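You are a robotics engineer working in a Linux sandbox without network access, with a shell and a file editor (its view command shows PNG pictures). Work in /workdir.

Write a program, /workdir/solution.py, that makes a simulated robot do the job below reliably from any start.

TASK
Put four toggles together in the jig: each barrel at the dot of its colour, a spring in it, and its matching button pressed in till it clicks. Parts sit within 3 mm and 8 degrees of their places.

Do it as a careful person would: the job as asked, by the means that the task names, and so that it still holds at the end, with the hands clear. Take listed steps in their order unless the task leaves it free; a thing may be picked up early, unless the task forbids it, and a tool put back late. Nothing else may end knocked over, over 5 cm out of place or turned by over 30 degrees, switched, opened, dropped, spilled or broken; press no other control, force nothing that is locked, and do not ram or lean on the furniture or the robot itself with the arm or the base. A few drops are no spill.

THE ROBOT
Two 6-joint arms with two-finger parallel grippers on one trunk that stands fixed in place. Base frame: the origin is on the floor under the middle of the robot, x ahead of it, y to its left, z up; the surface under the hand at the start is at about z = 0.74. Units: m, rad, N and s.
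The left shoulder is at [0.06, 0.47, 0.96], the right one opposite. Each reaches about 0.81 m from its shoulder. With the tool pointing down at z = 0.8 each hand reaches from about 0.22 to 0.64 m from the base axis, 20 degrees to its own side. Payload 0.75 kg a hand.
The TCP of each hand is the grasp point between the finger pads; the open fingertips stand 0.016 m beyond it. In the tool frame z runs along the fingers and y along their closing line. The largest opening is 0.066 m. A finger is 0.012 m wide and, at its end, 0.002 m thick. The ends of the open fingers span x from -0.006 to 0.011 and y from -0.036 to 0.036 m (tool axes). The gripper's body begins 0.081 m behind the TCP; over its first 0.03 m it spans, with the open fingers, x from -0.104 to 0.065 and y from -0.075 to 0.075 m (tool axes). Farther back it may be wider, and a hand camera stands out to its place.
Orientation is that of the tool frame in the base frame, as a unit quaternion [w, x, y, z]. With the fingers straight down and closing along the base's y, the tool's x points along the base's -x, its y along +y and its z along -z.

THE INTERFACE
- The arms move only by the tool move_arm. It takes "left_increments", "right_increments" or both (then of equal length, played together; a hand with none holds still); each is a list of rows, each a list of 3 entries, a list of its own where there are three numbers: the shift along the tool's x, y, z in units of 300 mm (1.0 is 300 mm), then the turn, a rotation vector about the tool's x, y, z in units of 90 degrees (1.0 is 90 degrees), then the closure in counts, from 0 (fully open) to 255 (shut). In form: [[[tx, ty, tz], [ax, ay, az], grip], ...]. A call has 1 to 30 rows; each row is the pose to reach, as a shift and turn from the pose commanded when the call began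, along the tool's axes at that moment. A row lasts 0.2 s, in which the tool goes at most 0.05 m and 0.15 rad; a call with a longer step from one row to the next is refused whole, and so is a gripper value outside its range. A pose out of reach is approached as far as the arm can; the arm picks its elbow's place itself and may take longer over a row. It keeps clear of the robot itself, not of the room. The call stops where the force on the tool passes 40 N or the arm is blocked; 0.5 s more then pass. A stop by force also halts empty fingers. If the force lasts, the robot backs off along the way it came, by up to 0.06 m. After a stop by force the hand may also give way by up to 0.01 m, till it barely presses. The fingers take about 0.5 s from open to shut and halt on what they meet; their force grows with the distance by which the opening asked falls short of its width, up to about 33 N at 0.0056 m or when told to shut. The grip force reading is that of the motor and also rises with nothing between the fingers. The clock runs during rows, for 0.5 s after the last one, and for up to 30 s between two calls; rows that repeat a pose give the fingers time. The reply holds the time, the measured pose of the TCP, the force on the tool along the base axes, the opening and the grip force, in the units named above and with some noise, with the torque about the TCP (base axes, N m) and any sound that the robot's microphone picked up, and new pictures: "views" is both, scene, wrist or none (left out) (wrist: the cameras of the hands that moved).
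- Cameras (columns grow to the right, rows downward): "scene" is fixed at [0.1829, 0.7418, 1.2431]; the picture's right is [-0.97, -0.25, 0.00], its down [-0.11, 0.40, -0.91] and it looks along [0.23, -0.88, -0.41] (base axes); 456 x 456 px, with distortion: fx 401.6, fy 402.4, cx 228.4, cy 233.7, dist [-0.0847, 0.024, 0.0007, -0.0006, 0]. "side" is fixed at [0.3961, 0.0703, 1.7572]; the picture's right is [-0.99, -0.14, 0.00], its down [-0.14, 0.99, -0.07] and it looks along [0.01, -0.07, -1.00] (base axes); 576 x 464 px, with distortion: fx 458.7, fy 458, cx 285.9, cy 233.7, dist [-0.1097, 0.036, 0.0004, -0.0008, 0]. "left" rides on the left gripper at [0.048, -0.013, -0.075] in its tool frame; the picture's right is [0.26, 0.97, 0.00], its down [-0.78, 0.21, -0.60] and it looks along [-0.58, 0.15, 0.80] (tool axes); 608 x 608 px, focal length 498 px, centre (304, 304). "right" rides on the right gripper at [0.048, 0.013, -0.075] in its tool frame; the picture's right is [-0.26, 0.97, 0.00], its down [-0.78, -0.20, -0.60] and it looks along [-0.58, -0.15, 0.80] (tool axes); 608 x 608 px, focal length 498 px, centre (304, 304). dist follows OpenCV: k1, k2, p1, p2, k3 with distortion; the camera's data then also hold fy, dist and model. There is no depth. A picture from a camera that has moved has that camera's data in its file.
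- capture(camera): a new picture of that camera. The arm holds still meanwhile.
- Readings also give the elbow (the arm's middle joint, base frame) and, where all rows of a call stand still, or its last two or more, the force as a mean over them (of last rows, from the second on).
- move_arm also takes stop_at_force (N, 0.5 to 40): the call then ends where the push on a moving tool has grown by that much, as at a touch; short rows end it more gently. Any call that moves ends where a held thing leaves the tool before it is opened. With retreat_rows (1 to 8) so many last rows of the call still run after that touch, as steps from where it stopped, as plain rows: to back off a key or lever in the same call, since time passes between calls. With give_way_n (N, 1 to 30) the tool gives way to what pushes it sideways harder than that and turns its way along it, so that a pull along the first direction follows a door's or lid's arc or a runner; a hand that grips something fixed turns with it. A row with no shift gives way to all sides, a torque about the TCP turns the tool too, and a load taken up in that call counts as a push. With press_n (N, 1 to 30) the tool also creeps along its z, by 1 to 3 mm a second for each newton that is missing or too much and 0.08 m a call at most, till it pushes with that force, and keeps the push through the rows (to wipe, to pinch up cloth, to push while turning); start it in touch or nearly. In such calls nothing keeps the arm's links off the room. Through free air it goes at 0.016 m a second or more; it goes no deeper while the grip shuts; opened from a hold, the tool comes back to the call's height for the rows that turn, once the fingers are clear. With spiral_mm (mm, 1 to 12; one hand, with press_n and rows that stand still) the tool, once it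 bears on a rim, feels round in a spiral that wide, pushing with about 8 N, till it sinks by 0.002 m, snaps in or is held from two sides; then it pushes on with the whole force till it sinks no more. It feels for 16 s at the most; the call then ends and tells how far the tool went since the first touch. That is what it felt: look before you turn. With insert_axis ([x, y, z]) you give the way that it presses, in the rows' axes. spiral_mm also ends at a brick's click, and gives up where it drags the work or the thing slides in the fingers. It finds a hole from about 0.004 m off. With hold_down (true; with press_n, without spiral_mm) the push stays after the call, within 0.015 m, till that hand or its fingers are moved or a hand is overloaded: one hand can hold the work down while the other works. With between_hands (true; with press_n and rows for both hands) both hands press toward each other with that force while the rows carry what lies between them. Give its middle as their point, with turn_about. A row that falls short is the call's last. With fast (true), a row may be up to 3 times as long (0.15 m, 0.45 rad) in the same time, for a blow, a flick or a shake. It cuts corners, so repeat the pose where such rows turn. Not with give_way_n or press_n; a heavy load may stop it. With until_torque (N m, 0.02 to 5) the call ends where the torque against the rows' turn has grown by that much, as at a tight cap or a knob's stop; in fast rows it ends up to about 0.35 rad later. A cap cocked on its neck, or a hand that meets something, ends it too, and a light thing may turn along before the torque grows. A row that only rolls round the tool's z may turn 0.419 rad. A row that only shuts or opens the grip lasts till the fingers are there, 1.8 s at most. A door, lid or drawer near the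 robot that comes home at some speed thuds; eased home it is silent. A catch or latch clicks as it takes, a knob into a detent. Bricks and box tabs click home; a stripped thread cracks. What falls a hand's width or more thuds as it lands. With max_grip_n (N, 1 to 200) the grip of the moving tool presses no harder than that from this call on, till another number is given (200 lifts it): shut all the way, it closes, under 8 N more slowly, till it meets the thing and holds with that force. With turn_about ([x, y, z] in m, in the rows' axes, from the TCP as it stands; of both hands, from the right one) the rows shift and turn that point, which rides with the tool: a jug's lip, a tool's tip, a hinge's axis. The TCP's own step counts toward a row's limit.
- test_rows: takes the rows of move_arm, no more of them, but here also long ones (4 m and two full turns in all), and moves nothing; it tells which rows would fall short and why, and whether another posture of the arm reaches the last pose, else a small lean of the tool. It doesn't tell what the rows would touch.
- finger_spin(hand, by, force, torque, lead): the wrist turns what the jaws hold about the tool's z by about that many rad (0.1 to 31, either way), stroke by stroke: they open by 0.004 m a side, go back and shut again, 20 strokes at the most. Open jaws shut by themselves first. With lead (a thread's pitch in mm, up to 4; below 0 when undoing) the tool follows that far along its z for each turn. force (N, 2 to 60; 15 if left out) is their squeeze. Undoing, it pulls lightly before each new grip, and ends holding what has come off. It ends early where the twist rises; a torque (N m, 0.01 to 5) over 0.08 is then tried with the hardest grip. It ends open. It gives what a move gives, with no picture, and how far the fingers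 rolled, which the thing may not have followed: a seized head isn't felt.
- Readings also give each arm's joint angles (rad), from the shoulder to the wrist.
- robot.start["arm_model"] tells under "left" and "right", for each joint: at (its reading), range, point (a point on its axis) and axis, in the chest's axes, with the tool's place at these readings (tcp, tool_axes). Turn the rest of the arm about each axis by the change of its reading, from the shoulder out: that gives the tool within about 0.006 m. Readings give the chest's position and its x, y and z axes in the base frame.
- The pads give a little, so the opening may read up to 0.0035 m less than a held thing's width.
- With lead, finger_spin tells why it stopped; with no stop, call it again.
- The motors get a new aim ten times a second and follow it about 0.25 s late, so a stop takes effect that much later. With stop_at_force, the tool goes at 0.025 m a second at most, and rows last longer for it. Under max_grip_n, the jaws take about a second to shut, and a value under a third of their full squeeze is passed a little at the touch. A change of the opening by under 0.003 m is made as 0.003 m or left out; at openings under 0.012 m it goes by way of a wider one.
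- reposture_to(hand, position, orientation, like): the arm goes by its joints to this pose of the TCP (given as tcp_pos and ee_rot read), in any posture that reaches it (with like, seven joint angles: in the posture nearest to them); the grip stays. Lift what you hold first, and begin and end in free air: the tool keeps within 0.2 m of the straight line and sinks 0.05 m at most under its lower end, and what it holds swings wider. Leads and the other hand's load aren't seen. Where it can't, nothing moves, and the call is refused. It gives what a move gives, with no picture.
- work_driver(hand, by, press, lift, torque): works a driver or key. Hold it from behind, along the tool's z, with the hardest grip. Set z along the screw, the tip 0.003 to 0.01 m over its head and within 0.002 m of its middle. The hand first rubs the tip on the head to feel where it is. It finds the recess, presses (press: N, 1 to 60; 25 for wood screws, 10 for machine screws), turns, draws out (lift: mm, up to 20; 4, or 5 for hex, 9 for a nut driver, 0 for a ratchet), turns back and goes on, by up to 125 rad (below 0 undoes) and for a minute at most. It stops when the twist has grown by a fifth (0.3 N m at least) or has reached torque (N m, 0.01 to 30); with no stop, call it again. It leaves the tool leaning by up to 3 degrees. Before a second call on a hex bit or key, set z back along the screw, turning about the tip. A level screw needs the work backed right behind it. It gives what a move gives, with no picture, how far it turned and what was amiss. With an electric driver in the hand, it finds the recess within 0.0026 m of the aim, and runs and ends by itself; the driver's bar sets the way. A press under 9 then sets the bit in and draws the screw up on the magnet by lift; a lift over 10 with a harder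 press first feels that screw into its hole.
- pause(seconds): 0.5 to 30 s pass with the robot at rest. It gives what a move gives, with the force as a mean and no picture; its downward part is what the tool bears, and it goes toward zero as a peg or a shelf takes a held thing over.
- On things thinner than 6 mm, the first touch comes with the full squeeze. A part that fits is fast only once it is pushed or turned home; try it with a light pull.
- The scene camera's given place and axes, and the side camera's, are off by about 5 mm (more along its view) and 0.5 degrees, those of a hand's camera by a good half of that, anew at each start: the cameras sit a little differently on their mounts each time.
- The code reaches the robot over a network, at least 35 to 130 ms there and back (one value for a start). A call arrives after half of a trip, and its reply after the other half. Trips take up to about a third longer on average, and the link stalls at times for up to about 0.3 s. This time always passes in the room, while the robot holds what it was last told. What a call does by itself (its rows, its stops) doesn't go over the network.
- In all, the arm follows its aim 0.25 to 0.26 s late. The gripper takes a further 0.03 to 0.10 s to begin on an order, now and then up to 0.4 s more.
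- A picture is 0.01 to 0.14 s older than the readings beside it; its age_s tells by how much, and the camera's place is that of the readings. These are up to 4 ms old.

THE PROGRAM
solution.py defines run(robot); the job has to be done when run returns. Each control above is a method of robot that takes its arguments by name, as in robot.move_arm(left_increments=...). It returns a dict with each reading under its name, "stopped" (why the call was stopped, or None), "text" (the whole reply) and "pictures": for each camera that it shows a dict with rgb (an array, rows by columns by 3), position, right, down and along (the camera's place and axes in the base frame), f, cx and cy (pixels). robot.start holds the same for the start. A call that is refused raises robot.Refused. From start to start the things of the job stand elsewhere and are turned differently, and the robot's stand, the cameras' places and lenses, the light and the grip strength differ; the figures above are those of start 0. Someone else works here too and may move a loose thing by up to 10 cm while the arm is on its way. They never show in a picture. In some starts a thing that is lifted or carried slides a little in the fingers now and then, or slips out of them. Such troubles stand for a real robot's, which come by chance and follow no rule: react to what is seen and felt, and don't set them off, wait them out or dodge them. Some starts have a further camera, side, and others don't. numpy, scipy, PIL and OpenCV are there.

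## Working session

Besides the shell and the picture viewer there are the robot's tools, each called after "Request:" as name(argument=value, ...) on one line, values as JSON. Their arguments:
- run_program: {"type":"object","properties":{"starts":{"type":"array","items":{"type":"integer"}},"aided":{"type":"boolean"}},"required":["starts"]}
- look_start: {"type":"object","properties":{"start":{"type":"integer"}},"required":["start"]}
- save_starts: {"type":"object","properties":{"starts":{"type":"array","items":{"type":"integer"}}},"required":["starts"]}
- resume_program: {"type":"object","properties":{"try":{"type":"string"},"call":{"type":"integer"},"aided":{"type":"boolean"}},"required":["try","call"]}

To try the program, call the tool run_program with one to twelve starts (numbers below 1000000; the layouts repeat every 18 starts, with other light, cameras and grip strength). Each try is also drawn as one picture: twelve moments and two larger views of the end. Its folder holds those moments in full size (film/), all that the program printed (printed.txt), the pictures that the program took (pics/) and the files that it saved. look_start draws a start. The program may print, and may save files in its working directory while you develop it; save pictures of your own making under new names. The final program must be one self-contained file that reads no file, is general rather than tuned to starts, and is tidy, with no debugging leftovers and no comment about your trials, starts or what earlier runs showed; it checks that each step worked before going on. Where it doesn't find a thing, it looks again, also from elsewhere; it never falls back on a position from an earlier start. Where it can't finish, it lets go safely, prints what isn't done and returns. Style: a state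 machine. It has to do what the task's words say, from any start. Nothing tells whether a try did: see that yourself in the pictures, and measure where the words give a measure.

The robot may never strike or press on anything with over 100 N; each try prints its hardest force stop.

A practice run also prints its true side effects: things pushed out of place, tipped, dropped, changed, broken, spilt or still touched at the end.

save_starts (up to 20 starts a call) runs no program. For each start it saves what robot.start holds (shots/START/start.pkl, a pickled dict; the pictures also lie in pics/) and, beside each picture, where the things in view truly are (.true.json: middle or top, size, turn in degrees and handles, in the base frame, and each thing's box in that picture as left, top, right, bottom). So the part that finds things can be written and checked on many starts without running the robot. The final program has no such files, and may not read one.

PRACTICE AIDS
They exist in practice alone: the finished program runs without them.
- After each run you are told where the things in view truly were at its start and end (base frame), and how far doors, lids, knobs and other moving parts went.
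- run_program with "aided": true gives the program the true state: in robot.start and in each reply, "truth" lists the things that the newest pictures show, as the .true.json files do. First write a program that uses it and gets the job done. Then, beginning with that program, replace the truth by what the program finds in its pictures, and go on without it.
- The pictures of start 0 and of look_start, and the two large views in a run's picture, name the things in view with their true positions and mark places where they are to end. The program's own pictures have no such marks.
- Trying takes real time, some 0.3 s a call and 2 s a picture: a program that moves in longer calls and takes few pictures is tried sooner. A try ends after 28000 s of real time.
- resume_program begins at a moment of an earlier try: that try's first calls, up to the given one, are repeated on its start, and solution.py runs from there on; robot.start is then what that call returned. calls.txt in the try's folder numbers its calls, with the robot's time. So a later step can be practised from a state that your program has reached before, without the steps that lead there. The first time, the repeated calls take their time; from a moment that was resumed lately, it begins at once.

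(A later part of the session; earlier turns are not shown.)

```bash
cd /workdir && ls runs | tail -20 && wc -l src/*.py && cat runs/024_start2002/trace.txt | cut -c1-220 | head -150
```

```text
021_start7
021_start9
022_start1
022_start12
022_start13
022_start17
022_start4
022_start8
023_start2000
023_start2001
023_start2002
023_start2003
023_start2004
023_start2005
024_start2002
024_start2006
024_start2007
024_start2008
024_start2009
024_start2010
   97 src/10_head.py
  199 src/20_arm.py
  230 src/30_view.py
  137 src/40_jig.py
  396 src/50_parts.py
  237 src/60_plan.py
  549 src/70_job.py
 1845 total
calibrate call 0 real 0
    fit_arm left n7 0.41 off [-3.4  0.2 -0.5  2.8  0.6 -4.5] base [ 1.4 14.4  0.9]
    fit_arm right n7 0.55 off [ 3.5  0.  -0.2  1.  -1.1  2.8] base [  6.2 -38.7   0. ]
    fit_arm left n7 0.41 off [-0.9  0.2 -0.5  2.8  0.6 -4.6] base [-0.   3.   0.9]
    fit_arm right n7 0.55 off [ 0.3  0.  -0.2  1.  -1.1  2.8] base [ 0.1 -3.1  0. ]
    find_card 0.135 jig [538.3  -8.7 758. ] y0 t0
    take_stock rba [386 147] 0.95; bba [301 173] 0.92; gbu [ 419 -146] 0.92; rbu [ 412 -193] 0.90; ybu [ 466 -153] 0.90; yba [381 204] 0.89; bbu [ 459 -200] 0.88; gba [464 117] 0.87; ssp [387  -7] 0.87; ssp [407 -37] 0.8
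find_all call 45 real 76
== red barrel slot 0 left cost 0.5 yaw 37>0 tilt 25>25 w26 
ba0:reach call 49 real 81
    measure red barrel [387.4 148.1 757.3] y-52 t0 k0 s0.97 | err[0.4 1.1 0.3] dy0 tt0
ba0:grasp call 50 real 84
    settle [ 0.  -1.3  0.9]
    measure red barrel [387.2 148.4 757.9] y-52 t0 k0 s0.94 | err[0.2 1.4 0.9] dy-0 tt0
ba0:carry call 58 real 93
    in_fingers d [-0.4  0.1 -0.3  0.5 -0.   0.2] s1 w24.7 | err[0.1 1.2 0.3] dy-0 tt0
ba0:insert call 59 real 97
    settle [0.3 0.1 0.7]
    in_fingers d [ 0.1 -0.  -0.1  0.2 -0.  -0. ] s1 w24.7 | err[0.9 1.7 0.2] dy-0 tt0
    lower F0 miss [ 0.8 -0.4  1.4] force [-6.   6.6  2.5]
    lower F0 miss [ 0.8 -0.6  4.3] force [-5.1  4.5  4. ]
    lower F0 miss [ 1.  -1.2  7. ] force [-5.3  3.1  8.2]
    in_fingers d [-0.   0.   0.   0.1  0.   0.1] s1 w24.7 | err[1.  1.3 0.5] dy-0 tt1
    settle [-0.1 -0.3  0.4]
    in_fingers d [ 0.  -0.  -0.  -0.  -0.  -0.1] s1 w24.7 | err[0.5 1.7 0. ] dy0 tt0
    lower F0 miss [-0.6  0.3 -0.2] force [-1.   0.2  1.3]
    lower F0 miss [-0.6  0.3 -0.3] force [-0.8  0.2  1.3]
    lower F0 miss [-0.4  0.5 -0.5] force [-0.4  0.1  1.3]
    lower F2 miss [-0.1  0.3 -0.2] force [-1.5  0.9  5.5]
ba0:verify call 84 real 123
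    locate red barrel [538.8  70.  765.1] y90 t0 k10 s0.92 | err[0.8 2.  0.1] dy0 tt0
    rim_share 1.00
== yellow barrel slot 1 left cost 1.2 yaw -153>0 tilt 35>35 w26 
ba1:reach call 88 real 125
    measure yellow barrel [381.6 204.9 758.2] y119 t0 k0 s0.96 | err[-0.4  1.9  1.2] dy1 tt0
ba1:grasp call 90 real 130
    settle [0.5 0.1 0.1]
    measure yellow barrel [381.9 205.2 758.4] y119 t0 k0 s0.94 | err[-0.1  2.2  1.4] dy1 tt0
ba1:carry call 96 real 136
    in_fingers d [-0.1  0.  -0.4  0.7  0.1  0.6] s1 w24.7 | err[0.8 1.9 0.4] dy0 tt1
ba1:insert call 98 real 143
    settle [-0.   0.5 -1.4]
    in_fingers d [ 0.  -0.1 -0.2  0.4 -0.1  0.1] s1 w24.7 | err[-0.   1.9  0.5] dy0 tt0
    lower F0 miss [ 1.3 -0.1  2.1] force [-5.2  7.6  1. ]
    lower F0 miss [ 1.6 -1.6  4.5] force [-2.8  4.3  2.4]
    lower F0 miss [ 1.7 -1.7  7.3] force [-9.5 10.7  7.8]
    in_fingers d [-0.   0.   0.1 -0.   0.1  0.1] s1 w24.7 | err[0.4 1.1 0.5] dy-1 tt0
    settle [-0.2  0.2 -1. ]
    in_fingers d [ 0.  -0.  -0.1 -0.  -0.1 -0.1] s1 w24.7 | err[-0.   1.6 -0.2] dy-0 tt0
    lower F0 miss [ 0.1 -0.8 -0.5] force [-0.2 -1.   0.9]
    lower F0 miss [ 0.4 -0.6  1.2] force [-1.2  1.8  1.6]
    lower F0 miss [ 0.2 -0.4  1.7] force [-1.8  1.6  1.9]
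    lower F2 miss [-0.5 -0.  -0.8] force [-2.7  3.   6.4]
ba1:verify call 117 real 165
    locate yellow barrel [537.8  17.4 765. ] y91 t0 k10 s0.93 | err[ 0.8  1.4 -0. ] dy-0 tt0
    rim_share 1.00
== green barrel slot 2 left cost 1.6 yaw -28>-90 tilt 15>15 w26 VIA [400.   80.  756.9] y180 t0
ba2:reach call 121 real 170
    measure green barrel [465.6 120.2 757. ] y-119 t0 k0 s0.93 | err[0.6 1.2 0. ] dy0 tt0
ba2:grasp call 122 real 173
    settle [-0.   0.9 -0.5]
    measure green barrel [465.1 120.4 758. ] y-119 t0 k0 s0.91 | err[0.1 1.4 1. ] dy0 tt0
    settle [ 0.2  0.3 -0.1]
    measure green barrel [465.2 120.1 758. ] y-119 t0 k0 s0.91 | err[0.2 1.1 1. ] dy0 tt0
ba2:set_down call 130 real 181
    in_fingers d [-0.2  0.1 -0.2  0.2  0.3  0. ] s1 w24.7 | err[0.4 1.6 0.5] dy1 tt0
    settle [-0.3  1.2 -1.2]
    lower F3 miss [0.  1.3 0.8] force [-2.1  3.5  7.9]
== green barrel slot 2 right cost 0.6 yaw 90>0 tilt 30>30 w26 
ba2:reach call 140 real 195
    measure green barrel [400.4  80.6 755.2] y0 t0 k0 s0.94 | err[-0.6  0.6 -1.8] dy0 tt0
ba2:grasp call 142 real 199
    settle [-0.4 -0.6 -0.7]
    measure green barrel [400.3  80.9 755.6] y0 t0 k0 s0.92 | err[-0.7  0.9 -1.4] dy0 tt0
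ba2:carry call 148 real 205
    in_fingers d [ 0.1 -0.  -0.4 -0.5  0.1  0.2] s1 w24.7 | err[ 0.9  2.  -0.1] dy1 tt1
ba2:insert call 149 real 210
    settle [-0.3  0.1  1.1]
    in_fingers d [-0.   0.  -0.1  0.1 -0.2 -0. ] s1 w24.7 | err[ 0.2  1.8 -0.1] dy0 tt0
    lower F0 miss [-0.5  1.4  2.4] force [1.3 1.2 1.1]
    lower F0 miss [-0.2  0.8  1.3] force [0.  0.1 0.9]
    lower F0 miss [-0.2 -0.5 -0.3] force [-2.2 -2.9  0.9]
    lower F2 miss [-0.3 -0.8 -1.1] force [-3.7 -3.1  2.3]
ba2:verify call 159 real 218
    locate green barrel [537.5 -34.8 765. ] y90 t0 k10 s0.91 | err[ 0.5  2.2 -0. ] dy0 tt0
    rim_share 1.00
== blue barrel slot 3 right cost 1.8 yaw 67>90 tilt 35>35 w19 
ba3:reach call 163 real 221
    measure blue barrel [300.9 171.4 754. ] y67 t0 k0 s0.91 | err[-1.1 -1.6 -3. ] dy1 tt0
ba3:grasp call 164 real 223
    settle [0.2 0.9 1.2]
    measure blue barrel [301.2 171.6 754.1] y67 t0 k0 s0.87 | err[-0.8 -1.4 -2.9] dy1 tt0
ba3:carry call 170 real 228
    in_fingers d [ 0.2 -0.1 -0.2 -0.1  0.2 -0.1] s1 w17.9 | err[1.  2.2 0.7] dy1 tt1
ba3:insert call 171 real 232
    settle [0.2 0.2 1. ]
    in_fingers d [-0.  -0.   0.   0.1  0.   0.1] s1 w17.9 | err[0.7 2.1 1.2] dy1 tt0
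    lower F0 miss [-0.9 -0.   1.7] force [-4.6 -3.2  2.9]
    lower F0 miss [ 0.  -0.3 -0.9] force [-4.8 -2.6  2.5]
    lower F0 miss [ 0.1 -0.3  0.4] force [-3.7 -2.4  2.4]
    lower F2 miss [ 0.3 -0.1 -0.5] force [-0.1 -1.   6.1]
ba3:verify call 181 real 242
    locate blue barrel [538.8 -86.6 765.1] y90 t0 k10 s0.92 | err[0.8 2.4 0.1] dy1 tt0
    rim_share 1.00
== spring slot 0 left cost 0.3 yaw -75>-75 tilt 20>20 w11 
sp0:reach call 186 real 248
    measure spring [388.3  -5.4 753.5] y-75 t0 k2 s1.12 | err[0.3 1.6 0.5] dy0 tt0
sp0:grasp call 188 real 252
    settle [-0.6 -0.9 -0.6]
    measure spring [388.4  -5.8 753.6] y-75 t0 k2 s1.14 | err[0.4 1.2 0.6] dy0 tt0
sp0:carry call 196 real 262
    in_fingers d [-1.1  0.  -0.5  0.   0.   0. ] s1 w9.9 | err[0.3 0.4 0.2] dy0 tt0
    locate red barrel [538.7  69.5 765.2] y90 t0 k10 s0.91 | err[0.7 1.5 0.2] dy0 tt0
sp0:insert call 197 real 265
    settle [ 0.1  0.3 -1.1]
    in_fingers d [ 0.5  0.  -0.4  0.   2.   0. ] s1 w9.9 | err[0.5 1.4 0.7] dy0 tt0
    settle [-0.1 -0.2  0.1]
    in_fingers d [ 0.  0.  0.  0. -0.  0.] s1 w9.9 | err[0.5 1.3 0.6] dy0 tt2
    lower F0 miss [-0.3  0.1 -0.7] force [-1.6  0.8  0.7]
    lower F0 miss [-0.1 -0.1 -0.5] force [-1.1  1.   1.3]
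    lower F0 miss [ 0.6 -0.7  0.8] force [ 0.9 -0.6  3.9]
sp0:verify call 214 real 284
    locate red barrel [539.2  70.2 765.1] y90 t0 k10 s0.89 | err[0.2 1.2 0.1] dy-1 tt0
    rim_share 1.00
    locate red barrel [539.1  69.7 765.3] y91 t0 k10 s0.89 | err[0.1 0.7 0.3] dy-0 tt0
    steel_share 0.302 n34
== spring slot 1 left cost 0.6 yaw -90>-74 tilt 30>30 w11 
sp1:reach call 220 real 290
    measure spring [406.9 -35.2 753.5] y-90 t0 k2 s1.12 | err[-0.1  1.8  0.5] dy0 tt0
sp1:grasp call 221 real 293
    settle [-0.1 -0.4 -0.1]
    measure spring [407.3 -36.  753.5] y-90 t0 k2 s1.12 | err[0.3 1.  0.5] dy0 tt0
sp1:carry call 229 real 300
    in_fingers d [ 1.2  0.  -0.2  0.   2.   0. ] s1 w9.9 | err[0.7 1.5 0.8] dy0 tt1
    locate yellow barrel [537.7  17.6 765.1] y90 t0 k10 s0.89 | err[0.7 1.6 0.1] dy-1 tt0
sp1:insert call 230 real 303
    settle [ 0.2 -0.3  0.5]
    in_fingers d [0. 0. 0. 0. 0. 0.] s1 w9.9 | err[0.6 1.5 0.6] dy0 tt2
    lower F0 miss [ 0.1 -0.2  0.7] force [0.2 0.2 2.5]
    lower F0 miss [-0.1 -0.   0.2] force [1.2 0.3 1.7]
    lower F0 miss [ 0.1 -0.1  0.5] force [ 1.2 -0.9  2.6]
sp1:verify call 239 real 311
    locate yellow barrel [538.1  17.9 765. ] y91 t0 k10 s0.92 | err[1.1 1.9 0. ] dy-0 tt0
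    rim_share 1.00
    locate yellow barrel [537.7  17.9 765.1] y91 t0 k10 s0.93 | err[0.7 1.9 0.1] dy0 tt0
    steel_share 0.467 n12
== spring slot 2 right cost 0.6 yaw 30>75 tilt 25>25 w11 
sp2:reach call 247 real 319
    measure spring [366.8  22.2 753.5] y30 t0 k2 s1.05 | err[-1.2 -0.8  0.5] dy0 tt0
sp2:grasp call 249 real 323
```

```bash
cd /workdir && cat src/70_job.py
```

```text
# ---------------------------------------------------------------- the job

class State(enum.Enum):
    """Each state is a method of Job that gives the next state."""
    CALIBRATE = "calibrate"
    FIND_ALL = "find_all"
    CHOOSE = "choose"
    SURVEY = "survey"
    EXAMINE = "examine"
    REACH = "reach"
    GRASP = "grasp"
    CARRY = "carry"
    INSERT = "insert"
    PRESS = "press"
    VERIFY = "verify"
    PUSH_HOME = "push_home"
    SET_DOWN = "set_down"
    RECOVER = "recover"
    INSPECT = "inspect"
    FINISH = "finish"
    DONE = "done"


TASKS = [(shape, slot) for shape in (BARREL, SPRING, BUTTON) for slot in range(4)]
GOOD = 0.72  # the least score of a part seen from close by
MOST_LAG = {BARREL: 4.5 * MM, SPRING: 3.2 * MM, BUTTON: 4.5 * MM}  # a hand that stays higher has met the rim
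NUDGES = np.array([(0, 0), (0, 0), (1, 0), (-1, 0), (0, 1.2), (0, -1.2), (2, 0), (-2, 0)]) * MM
GENTLE_GRIP, FULL_GRIP = 6, 200  # N; a hard pinch on a spring jolts the others in their holder
MOST_GRASPS, MOST_SURVEYS, MOST_STOPS = 12, 8, 30  # for each task, and for the whole job


class Job:
    def __init__(self, robot):
        self.arms = [Arm(robot, "left"), Arm(robot, "right")]
        self.arm = self.scene = self.task = self.part = self.step = None
        self.held = None  # the part's pose in the hand
        self.correction = np.eye(4)  # from where the jig is thought to be to where the camera now sees it
        self.grasps, self.surveys, self.pushes = (collections.Counter() for _ in range(3))
        self.rejected = []  # sightings that a closer look did not bear out
        self.clicked = set()  # the slots whose buttons were heard to click

    def run(self):
        state, stops = State.CALIBRATE, 0
        while state is not State.DONE:
            try:
                state = getattr(self, state.value)()
            except Exception as reason:
                print(f"The step '{state.value}' ended early: {reason}")
                stops += 1
                state = State.RECOVER if stops < MOST_STOPS else State.FINISH

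    # ---- moving and looking

    def use(self, arm):
        """Makes one arm the working one, with the other out of its way."""
        for other in self.arms:
            if other is not arm and self.arm in (other, None):
                self.arm = other
                self.travel(move(0.32, 0.5 * other.outward, 1.0) @ pointing(0, 0), opening=FULL_OPENING)
        self.arm = arm

    def travel(self, hand, **options):
        """Takes the working hand to a pose, over whatever is in between."""
        arm, goal = self.arm, self.arm.joints_for(hand)
        if not np.isfinite(arm.strain(goal)):
            raise Interrupted("the pose is out of reach")
        if arm.adrift:
            arm.anchor()
        opening, without, load = max(arm.opening, options.get("opening", 0)), [], None
        if self.held is not None:
            without, load = [self.part], apply(self.held, grid(*[(-1, 0, 1)] * 3) * self.part.shape.half)
        routes = []
        for lift in (0, 0.01, 0.02, 0.03, 0.05, 0.08, 0.12):
            up, over = (arm.joints_for(move(z=lift) @ arm.hand_at(joints)) for joints in (arm.aim, goal))
            if np.isfinite([up, over]).all():
                across = [up] + arm.between(up, over)
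                hands = arm.hand_at(np.array(across))
                gap = self.scene.room(hands, opening, without, load, TABLE + 26 * MM).min() if self.scene else 1
                path = arm.between(arm.aim, up) + across + arm.between(over, goal, 15 * MM)
                routes.append((min(gap, arm.trunk_gap(np.array(across)).min() + 4 * MM, 14 * MM), -lift, path))
        arm.sag, arm.trim = arm.sag - 0.25 * arm.trim, np.zeros(6)
        return arm.follow(max(routes, key=lambda route: route[:2])[2], **options)

    def look_at(self, target, height, yaws, tilts, merit=None):
        """A view of a target, best with the first of the yaws and tilts (degrees); None if the arm gets to none."""
        arm, (yaw, tilt) = self.arm, grid(yaws, tilts).T
        hands = arm.facing(np.asarray(target), height, pointing(yaw * DEG, tilt * DEG))
        costs = arm.strain(arm.joints_for(hands)) + np.abs(yaw - yaws[0]) / 60 + np.abs(tilt - tilts[0]) / 40
        if self.scene:
            costs[self.scene.room(hands, FULL_OPENING) < 10 * MM] = np.inf
        if merit:
            costs -= [merit(hand @ arm.mount) if np.isfinite(cost) else 0 for hand, cost in zip(hands, costs)]
        for index in np.argsort(costs)[:5]:
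            if np.isfinite(costs[index]) and arm.can_reach([arm.joints_for(hands[index])]):
                return self.travel(hands[index], opening=FULL_OPENING, look=True)
        return None

    def look_around(self, target, height, turns):
        """Views of a target from some directions, given in degrees from the arm's own."""
        ahead = np.arctan2(*(target - self.arm.shoulder)[1::-1]) / DEG
        views = (self.look_at(target, height, ahead + angle * np.array([1, 0.75, 1.25, 0.5]), (20, 10, 30, 0, 40, 50))
                 for angle in turns)
        return filter(None, views)

    def sweep(self, round_):
        """Views of the working arm's half of the table; each round looks from elsewhere."""
        side = self.arm.outward
        x, yaw, height = [(0.41, 95, 0.27), (0.36, 50, 0.22), (0.48, 70, 0.2), (0.33, 110, 0.22)][round_ % 4]
        middle = self.scene.jig[1, 3] if self.scene else -0.05
        views = [self.look_at([x, middle + side * y, TABLE], height, -side * (yaw + np.array([0, -20, 20, -40])),
                              (0, 10, 20, 30, 40)) for y in (0.27, 0.16, 0.05)]
        return list(filter(None, views))

    def sweep_all(self, round_):
        views = []
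        for arm in sorted(self.arms, key=lambda arm: arm is not self.arm):
            self.use(arm)
            views += self.sweep(round_)
        return views

    # ---- finding things

    def calibrate(self):
        """Finds the jig, calibrates each arm on it, and lists the parts."""
        views, jigs, sighted = [], [], []
        for arm in self.arms:
            self.use(arm)
            own, found = [], None
            for round_ in range(4):
                own += self.sweep(round_)
                arm.tint = tint_of(own)
                found = next(filter(None, map(spot_jig, own)), None)
                if found or self.scene:
                    break
            if not (found or self.scene):
                print("The jig was not found.")
                return State.FINISH
            self.scene = Scene(*found) if found else self.scene
            sighted.append(self.study_jig(own))
            if sighted[-1] is None:
                print(f"The {arm.side} arm could not be calibrated on the jig.")
                return State.FINISH
            views += own
            jigs.append(self.scene.jig)
        self.scene.jig = jig_between(self.arms, jigs)
        for arm, sightings in zip(self.arms, sighted):
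            fit_arm(arm, self.scene.jig, sightings)
        self.scene.find_card(views)
        self.take_stock(views, fallen=False)
        return State.FIND_ALL

    def find_all(self):
        """Looks on, from elsewhere, while parts are missing; and notes how things stood before any was touched."""
        scene = self.scene
        for round_ in range(1, 4):
            if len(scene.loose) < len(TASKS) or min(part.score for part in scene.loose) < 0.7:
                self.take_stock(scene.views + self.sweep_all(round_), fallen=False)
        if len(scene.loose) == len(TASKS):
            scene.first_views, scene.first_parts = scene.views, [replace(part) for part in scene.loose]
        return State.CHOOSE

    def study_jig(self, views):
        """Looks at the jig from many sides till the arm's calibration fits. Gives the sightings, or None."""
        arm, scene, seen = self.arm, self.scene, []
        postures = calibration_postures(arm, scene.jig, 14)
        for batch, least, tolerance in ((postures[:7], 6, 1 * MM), (postures[7:], 4, 2.5 * MM)):
            while batch:
                joints = batch.pop(int(norm(np.array(batch) - arm.aim).argmin()))
                if arm.can_reach([joints]):
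                    view = self.travel(arm.hand_at(joints), look=True)
                    seen.append((view, jig_in(view, scene.jig, scene.order)))
            mount = measure_mount(views + [view for view, _ in seen])
            arm.mount = arm.mount if mount is None else mount
            good = [sighting for sighting in seen if sighting[1] is not None]
            if len(good) >= least and fit_arm(arm, scene.jig, good) < tolerance:
                return good
        return None

    def take_stock(self, views, fallen):
        """Lists anew the loose parts that are still needed; fallen allows for any pose, and on the jig too."""
        scene = self.scene
        needed = collections.Counter((task[0], scene.material(*task)) for task in TASKS if task not in scene.seated)
        materials = sorted({material for _, material in needed})
        found = scene.sightings(views, materials, fallen)
        for part in found:
            doubts = len(alike_near(part, self.rejected, 12 * MM))
            part.sure &= not (doubts or fallen and (part.score < 0.8 or scene.on_jig(part.place)))
            part.score -= 0.12 * doubts
        unseen = [replace(part, score=min(part.score, 0.7)) for part in scene.loose
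                  if part.sure and not alike_near(part, found + self.rejected, 18 * MM)]
        scene.views, scene.loose = views, []
        for part in best_first(found + unseen):
            if needed[part.shape, part.material] > 0 and part.score > 0.4:
                needed[part.shape, part.material] -= 1
                scene.loose.append(part)

    def survey(self):
        """Looks for the loose parts again: where the last one was, then all over the table."""
        views = list(self.look_around(np.r_[self.part.place[:2], TABLE], 0.14, (-45, 45))) if self.part else []
        self.surveys[self.task] += 1
        self.take_stock(views + self.sweep_all(self.surveys[self.task] - 1), fallen=True)
        return State.CHOOSE

    def examine(self):
        """Looks at a part of unknown pose from several sides."""
        scene, part, looks = self.scene, self.part, []
        for arm in sorted(self.arms, key=lambda arm: norm(arm.shoulder - part.place)):
            if len(looks) < 2:
                self.use(arm)
                views = self.look_around(part.place, 60 * MM, (-70, 0, 70))
                looks += [(view, scene.free_in(view, part)) for view in views]
        found = identify(looks, part) if len(looks) > 1 else replace(part, score=0.0)
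        if found.score < GOOD:
            return self.reject()
        part.pose, part.sunk, part.score, part.sure = found.pose, found.sunk, found.score, True
        return State.CHOOSE

    def reject(self):
        self.rejected.append(replace(self.part))
        return self.look_again()

    def look_again(self):
        """A part that is lost near its place may well be in it."""
        seated, shape = self.scene.seated, self.task[0]
        has_seat = self.task not in seated and (shape is BARREL or (BARREL, self.task[1]) in seated)
        near = has_seat and self.part and norm((self.part.place - place_of(self.scene.seat(*self.task)))[:2]) < 20 * MM
        return State.VERIFY if near else State.SURVEY

    # ---- taking a part

    def open_tasks(self):
        seated = self.scene.seated
        return [task for task, before in zip(TASKS, [None] * 4 + TASKS)
                if task not in seated and (before is None or before in seated)
                and self.grasps[task] < MOST_GRASPS and self.surveys[task] < MOST_SURVEYS]

    def in_the_way(self):
        """The parts that the hand needn't keep off: its own, and those that it goes into."""
        return [self.part] + [part for (_, slot), part in self.scene.seated.items() if slot == self.task[1]]

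    def choose(self):
        """Picks the next part to fit, and a way to move it."""
        scene, tasks = self.scene, self.open_tasks()
        if not tasks:
            return State.INSPECT
        self.task = shape, slot = tasks[0]
        for arm in self.arms:
            arm.heard_click = False
        release = move(z=SPRING_DROP if shape is SPRING else 0) @ scene.seat(shape, slot)
        parts = [part for part in scene.loose if (part.shape, part.material) == (shape, scene.material(shape, slot))]
        for part in sorted(best_first(parts), key=lambda part: part is not self.part):
            self.part = part
            if not part.sure:
                return State.EXAMINE
            for step in scene.routes(self.arms, part, release, self.in_the_way()):
                arm, first, last = step.arm, step.start @ step.grasp.hand, step.goal @ step.grasp.hand
                self.use(arm)
                if all(arm.can_reach(arm.joints_for(np.array([aside(arm, hand), hand])))
                       for aside, hand in ((standoff, first), (lookout, last))):
                    self.grasps[self.task] += 1
                    part.pose, self.step = step.start, step
                    return State.REACH
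        self.rejected += map(replace, parts)
        return State.SURVEY if parts else State.VERIFY

    def measure(self, view, guesses, reach):
        """The part as a view shows it from close by.

        Far from the jig the arm's height is less sure, so the fit may let go of it. Only a barrel
        is large and sharp enough for its height to be taken from the picture.
        """
        free = self.scene.free_in(view, self.part)
        found = locate(view, free, guesses, reach)
        loose = refine([(view, free)], found, rise=3 * MM) if found.score > 0.4 else found
        if found.shape is BARREL:
            return best_first([found, loose])[0]
        return replace(found, score=max(found.score, loose.score - 0.03))

    def reach(self):
        """Goes over the part and measures it afresh; someone may have moved it."""
        arm, part, grasp = self.arm, self.part, self.step.grasp
        view = self.travel(standoff(arm, part.pose @ grasp.hand), opening=grasp.width + FINGER_ROOM, look=True)
        angles = (0,) if part.shape is SPRING and part.upright else (0, -10, 10)
        guesses = [part.moved(rotation=(0, 0, angle * DEG)) for angle in angles]
        found = self.measure(view, guesses, 14 * MM)
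        if found.score < GOOD:
            return self.give_up_grasp()
        change = step_of(inverse(part.pose) @ found.pose)
        part.pose = found.pose
        return State.GRASP if norm(change[:3]) < 10 * MM and norm(change[3:]) < 10 * DEG else State.CHOOSE

    def grasp(self):
        """Brings the fingers around the part, checks that they are, shuts them and lifts it."""
        arm, part, grasp = self.arm, self.part, self.step.grasp
        for _ in range(3):
            arm.settle(part.pose @ grasp.hand, 1 * MM, 3)
            view = arm.stay(look=True)
            found = self.measure(view, [part], 6 * MM)
            if found.score < GOOD - 0.05:
                return self.give_up_grasp()
            part.pose = found.pose
            if norm(place_of(part.pose @ grasp.hand) - place_of(view.hand)) < 1.8 * MM:
                break
        arm.stay(4, opening=0, max_grip_n=GENTLE_GRIP if part.shape is SPRING else FULL_GRIP)
        if abs(arm.width + MM - grasp.width) > 2.5 * MM:
            return self.give_up_grasp()
        gripped = inverse(view.hand) @ part.pose @ grasp.hand
        pitch = np.arctan2(gripped[0, 2], gripped[2, 2])
        self.held = move(gripped[0, 3], 0, gripped[2, 3]) @ turn("y", pitch) @ inverse(grasp.hand)
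        self.scene.loose.remove(part)
        arm.rise(8 * MM)
        arm.rise(12 * MM, max_grip_n=FULL_GRIP)
        return State.CARRY if self.step.final else State.SET_DOWN

    def give_up_grasp(self):
        self.scene.shunned.append(self.step.start @ self.step.grasp.hand)
        self.arm.stay(3, opening=self.step.grasp.width + FINGER_ROOM)
        self.arm.rise(35 * MM)
        return self.reject()

    # ---- putting it in

    def holding(self):
        return self.held is not None and self.arm.width > self.step.grasp.width - 4 * MM

    def check_hold(self, view):
        """Measures where the part now sits in the fingers. Gives how far its foot has moved."""
        if not self.holding():
            raise Interrupted("the part has left the fingers")
        foot, held = self.foot(), in_fingers(view, self.part, self.held)
        self.held = self.held if held is None else held
        return norm(self.foot() - foot)

    def foot(self):
        """The end of the held part that goes first, in the hand."""
        return apply(self.held, [0, 0, -self.part.shape.half[2] * np.sign(self.step.goal[2, 2])])

    def hand_over_seat(self, height):
        """The hand's pose that puts the part's foot at a height over the rim, turned as planned."""
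        shape, slot = self.task
        alike = self.scene.seat(shape, slot) @ SYMMETRIES[shape]
        seat = alike[likeness(alike, self.step.goal).argmax()]
        return self.correction @ move(z=ENTRY_DEPTH[shape] + height) @ seat @ inverse(self.held)

    def can_leave(self, hand):
        """Whether the part, as it sits in the fingers, can be let go with the hand at a pose."""
        postures = self.arm.joints_for(np.array([hand, move(z=20 * MM) @ hand, lookout(self.arm, hand)]))
        gap = self.scene.room(hand, self.step.grasp.width + FINGER_ROOM - 4 * MM, self.in_the_way())
        return np.isfinite(self.arm.strain(postures)).all() and gap > -1.5 * MM

    def carry(self):
        """Brings the part beside its place, and measures both from there."""
        arm, scene, (shape, slot) = self.arm, self.scene, self.task
        self.correction = np.eye(4)
        if not self.can_leave(self.hand_over_seat(-8 * MM)):
            return State.SET_DOWN
        view = self.travel(lookout(arm, self.hand_over_seat(3 * MM)), look=True)
        self.check_hold(view)
        past_part = 1 - grow(shape.silhouette(view, inverse(arm.mount) @ self.held), 5)
        if shape is BARREL:
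            self.correction = pocket_error(view, scene.free_in(view, dots=False) & past_part, scene.jig, slot)
        else:
            self.measure_barrel(view, past_part)
        return State.INSERT

    def measure_barrel(self, view, free=1):
        barrel = self.scene.seated[BARREL, self.task[1]]
        found = locate(view, self.scene.free_in(view, barrel) & free, [barrel], 3 * MM)
        if found.score > GOOD and norm(found.place - barrel.place) < 5 * MM:
            barrel.pose = found.pose
        return barrel

    def insert(self):
        """Lowers the part into its pocket or barrel; where it lands on the rim, lifts it and aims anew."""
        arm, shape = self.arm, self.task[0]
        for nudge in (move(*offset) for offset in NUDGES):
            for _ in range(3):
                if not self.can_leave(self.hand_over_seat(-8 * MM)):
                    arm.rise(15 * MM)
                    return State.SET_DOWN
                arm.settle(nudge @ self.hand_over_seat(3 * MM), 0.5 * MM, 6, self.foot())
                if self.check_hold(arm.stay(look=True)) < 0.8 * MM:
                    break
            misses = (arm.lower(nudge @ self.hand_over_seat(-depth * MM)) for depth in (2, 5, 8))
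            if all(miss[2] < MOST_LAG[shape] and norm(miss) < 5.5 * MM for miss in misses):
                if shape is BUTTON:
                    return State.PRESS
                if shape is BARREL:
                    arm.lower(self.hand_over_seat(-POCKET_DEPTH), force=2)
                self.let_go()
                return State.VERIFY
            self.check_hold(arm.rise(10 * MM, look=True))
        self.scene.shunned.append(self.step.goal @ self.step.grasp.hand)
        return State.SET_DOWN

    def press_till_click(self, hand):
        for force in (4, 10, 16, 22, 28):
            if not self.arm.heard_click:
                self.arm.lower(hand, force)

    def press(self):
        """Pushes the button home, harder each time, till it clicks."""
        self.press_till_click(self.hand_over_seat(-ENTRY_DEPTH[BUTTON]))
        self.let_go()
        return State.VERIFY

    def let_go(self):
        arm = self.arm
        arm.follow([arm.joints], rest=0)
        self.part.pose, self.held = arm.hand @ self.held, None
        arm.stay(3, opening=self.step.grasp.width + FINGER_ROOM - 4 * MM)
        arm.rise(16 * MM)

    def set_down(self):
        """Stands the part on a free spot of the table, for a new grasp."""
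        arm, part, step = self.arm, self.part, self.step
        for _ in range(3):
            if step.final or not self.can_leave(step.goal @ inverse(self.held)):
                step.goal, step.final = self.scene.best_rest(arm, part, self.held, step.grasp.width), False
            view = self.travel(lookout(arm, move(z=15 * MM) @ step.goal @ inverse(self.held)), look=True)
            self.check_hold(view)
            if self.can_leave(step.goal @ inverse(self.held)):
                break
        hand = step.goal @ inverse(self.held)
        arm.settle(move(z=4 * MM) @ hand, 2 * MM, 1)
        arm.lower(hand, force=3)
        self.let_go()
        drop = apply(step.goal, part.shape.points)[:, 2].min() - TABLE
        part.pose, part.sunk, part.sure = move(z=-drop) @ step.goal, 0.0, drop < MM
        self.scene.loose.append(part)
        return State.CHOOSE

    # ---- checking

    def look_at_slot(self, shape, slot):
        """The barrel, or with BUTTON the whole toggle, as it is best seen in its place.

        A barrel's covered rim counts against it. A button that was not heard to click may still stand high.
        """
        scene, seat, colour = self.scene, self.scene.seat(shape, slot), self.scene.order[slot]
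        guesses = [Part(BARREL, colour, seat, POCKET_HIDES)] if shape is BARREL else [
            Part(toggle, colour, seat) for toggle in TOGGLES[:1 if slot in self.clicked else None]]
        own, fits = [part for (_, other), part in scene.seated.items() if other == slot], [guesses[0]]
        for view in self.look_around(place_of(seat), 55 * MM, np.array([45, 0, 70]) * self.arm.outward):
            free = scene.free_in(view, guesses[-1], own)
            found = max((locate(view, free, [guess], 4 * MM) for guess in guesses),
                        key=lambda fit: fit.score - 0.02 * norm(fit.place - place_of(seat)) / MM)
            if norm(found.place - place_of(seat)) > 4 * MM or shape is BARREL and rim_share(view, free, found) < 0.9:
                found.score = min(found.score, GOOD)
            if self.is_home(found):
                return found
            fits.append(found)
        return best_first(fits)[0]

    @staticmethod
    def is_home(found):
        return found.shape is BARREL and found.score > GOOD + 0.05 or found.shape is TOGGLES[0] and found.score > GOOD

    def spring_in_barrel(self):
        """Whether a spring is seen deep in the barrel."""
        arm, barrel = self.arm, self.scene.seated[BARREL, self.task[1]]

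        def inside(camera):
            return into_barrel(place_of(inverse(barrel.pose) @ camera))

        for yaws in ((0, 15, -15, 30, 45), (90, 75, 60, 105)):
            view = self.look_at(barrel.place + [0, 0, 12 * MM], 35 * MM, -arm.outward * np.array(yaws),
                                (0, -10, 10, 20, 30, 40), lambda camera: min(len(inside(camera)), 30) / 6)
            if view and steel_share(view, self.measure_barrel(view).pose, inside(view.camera)) > 0.06:
                return True
        return False

    def verify(self):
        """Looks whether the part is where it belongs; if not, what has become of it and its barrel."""
        scene, (shape, slot) = self.scene, self.task
        part = Part(shape, scene.material(shape, slot), scene.seat(shape, slot))
        if shape is BUTTON and self.arm.heard_click:
            self.clicked.add(slot)
        found = self.look_at_slot(BUTTON if shape is BUTTON else BARREL, slot)
        if shape is BUTTON and found.score > GOOD and slot not in self.clicked and self.pushes[slot] < 2:
            return State.PUSH_HOME
        if self.is_home(found) and (shape is not SPRING or self.spring_in_barrel()):
            scene.seated[self.task] = {BARREL: found, SPRING: part,
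                                       BUTTON: replace(part, pose=found.pose, sunk=ENTRY_DEPTH[BUTTON])}[shape]
            return State.CHOOSE
        barrel = self.look_at_slot(BARREL, slot) if shape is BUTTON else found
        if barrel.score < 0.45:
            scene.seated = {task: part for task, part in scene.seated.items() if task[1] != slot}
        elif shape is not BARREL and not self.is_home(barrel):
            self.part = replace(part, pose=move(z=BARREL.half[2] + 3 * MM) @ barrel.pose, sure=False)
            if not alike_near(self.part, self.rejected, 12 * MM):
                scene.loose.append(self.part)
                return State.EXAMINE
        return State.SURVEY

    def push_home(self):
        """Presses with the shut fingertips on a button that sits in its barrel, but was not heard to click."""
        seat = self.scene.seat(*self.task)
        self.pushes[self.task[1]] += 1
        step = cheapest(step for *_, step in self.scene.steps(self.arms, BUTTON, [seat], [seat], self.in_the_way()))[0]
        self.use(step.arm)
        hand = step.goal @ step.grasp.hand
        tips = finger_corners(0, [0]).reshape(-1, 3)
        tip = tips[apply(hand, tips)[:, 2].argmin()] * [1, 0, 1]
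        hand = move(*(apply(seat, [0, 0, BUTTON.half[2]]) - apply(hand, tip))) @ hand
        self.travel(move(z=30 * MM) @ hand, opening=0)
        self.arm.settle(move(z=8 * MM) @ hand, 1 * MM, 4, tip)
        self.press_till_click(hand)
        self.arm.rise(25 * MM)
        return State.VERIFY

    def recover(self):
        """After a step that ended early: gets clear, and goes on with the part if it is still held."""
        arm, scene = self.arm, self.scene
        arm.stay(2)
        if self.holding():
            self.check_hold(arm.rise(25 * MM, look=True))
            return State.CARRY if self.step.final else State.SET_DOWN
        if self.held is not None:
            self.part.pose, self.held = arm.hand @ self.held, None
        arm.rise(30 * MM)
        if not (scene and scene.views):
            return State.CALIBRATE
        return self.look_again() if self.task else State.FIND_ALL

    def inspect(self):
        """Looks once more at each finished toggle."""
        for slot in range(4):
            if (BUTTON, slot) in self.scene.seated and not self.is_home(self.look_at_slot(BUTTON, slot)):
                del self.scene.seated[BUTTON, slot]
                self.clicked.discard(slot)
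        return State.CHOOSE if self.open_tasks() else State.FINISH

    def finish(self):
        """Puts down what is still held, takes the hands clear and tells how it went."""
        for action in (self.set_down, self.let_go):
                if self.held is not None:
                    action()
            self.use(None)
        seated, order = (self.scene.seated, self.scene.order) if self.scene else ({}, COLOURS)
        missing = [f"the {order[slot]} toggle's {shape.name}" for shape, slot in TASKS if (shape, slot) not in seated]
        print("Not done: " + ", ".join(missing) + "." if missing else "All four toggles are put together.")
        return State.DONE


def run(robot):
    Job(robot).run()
```

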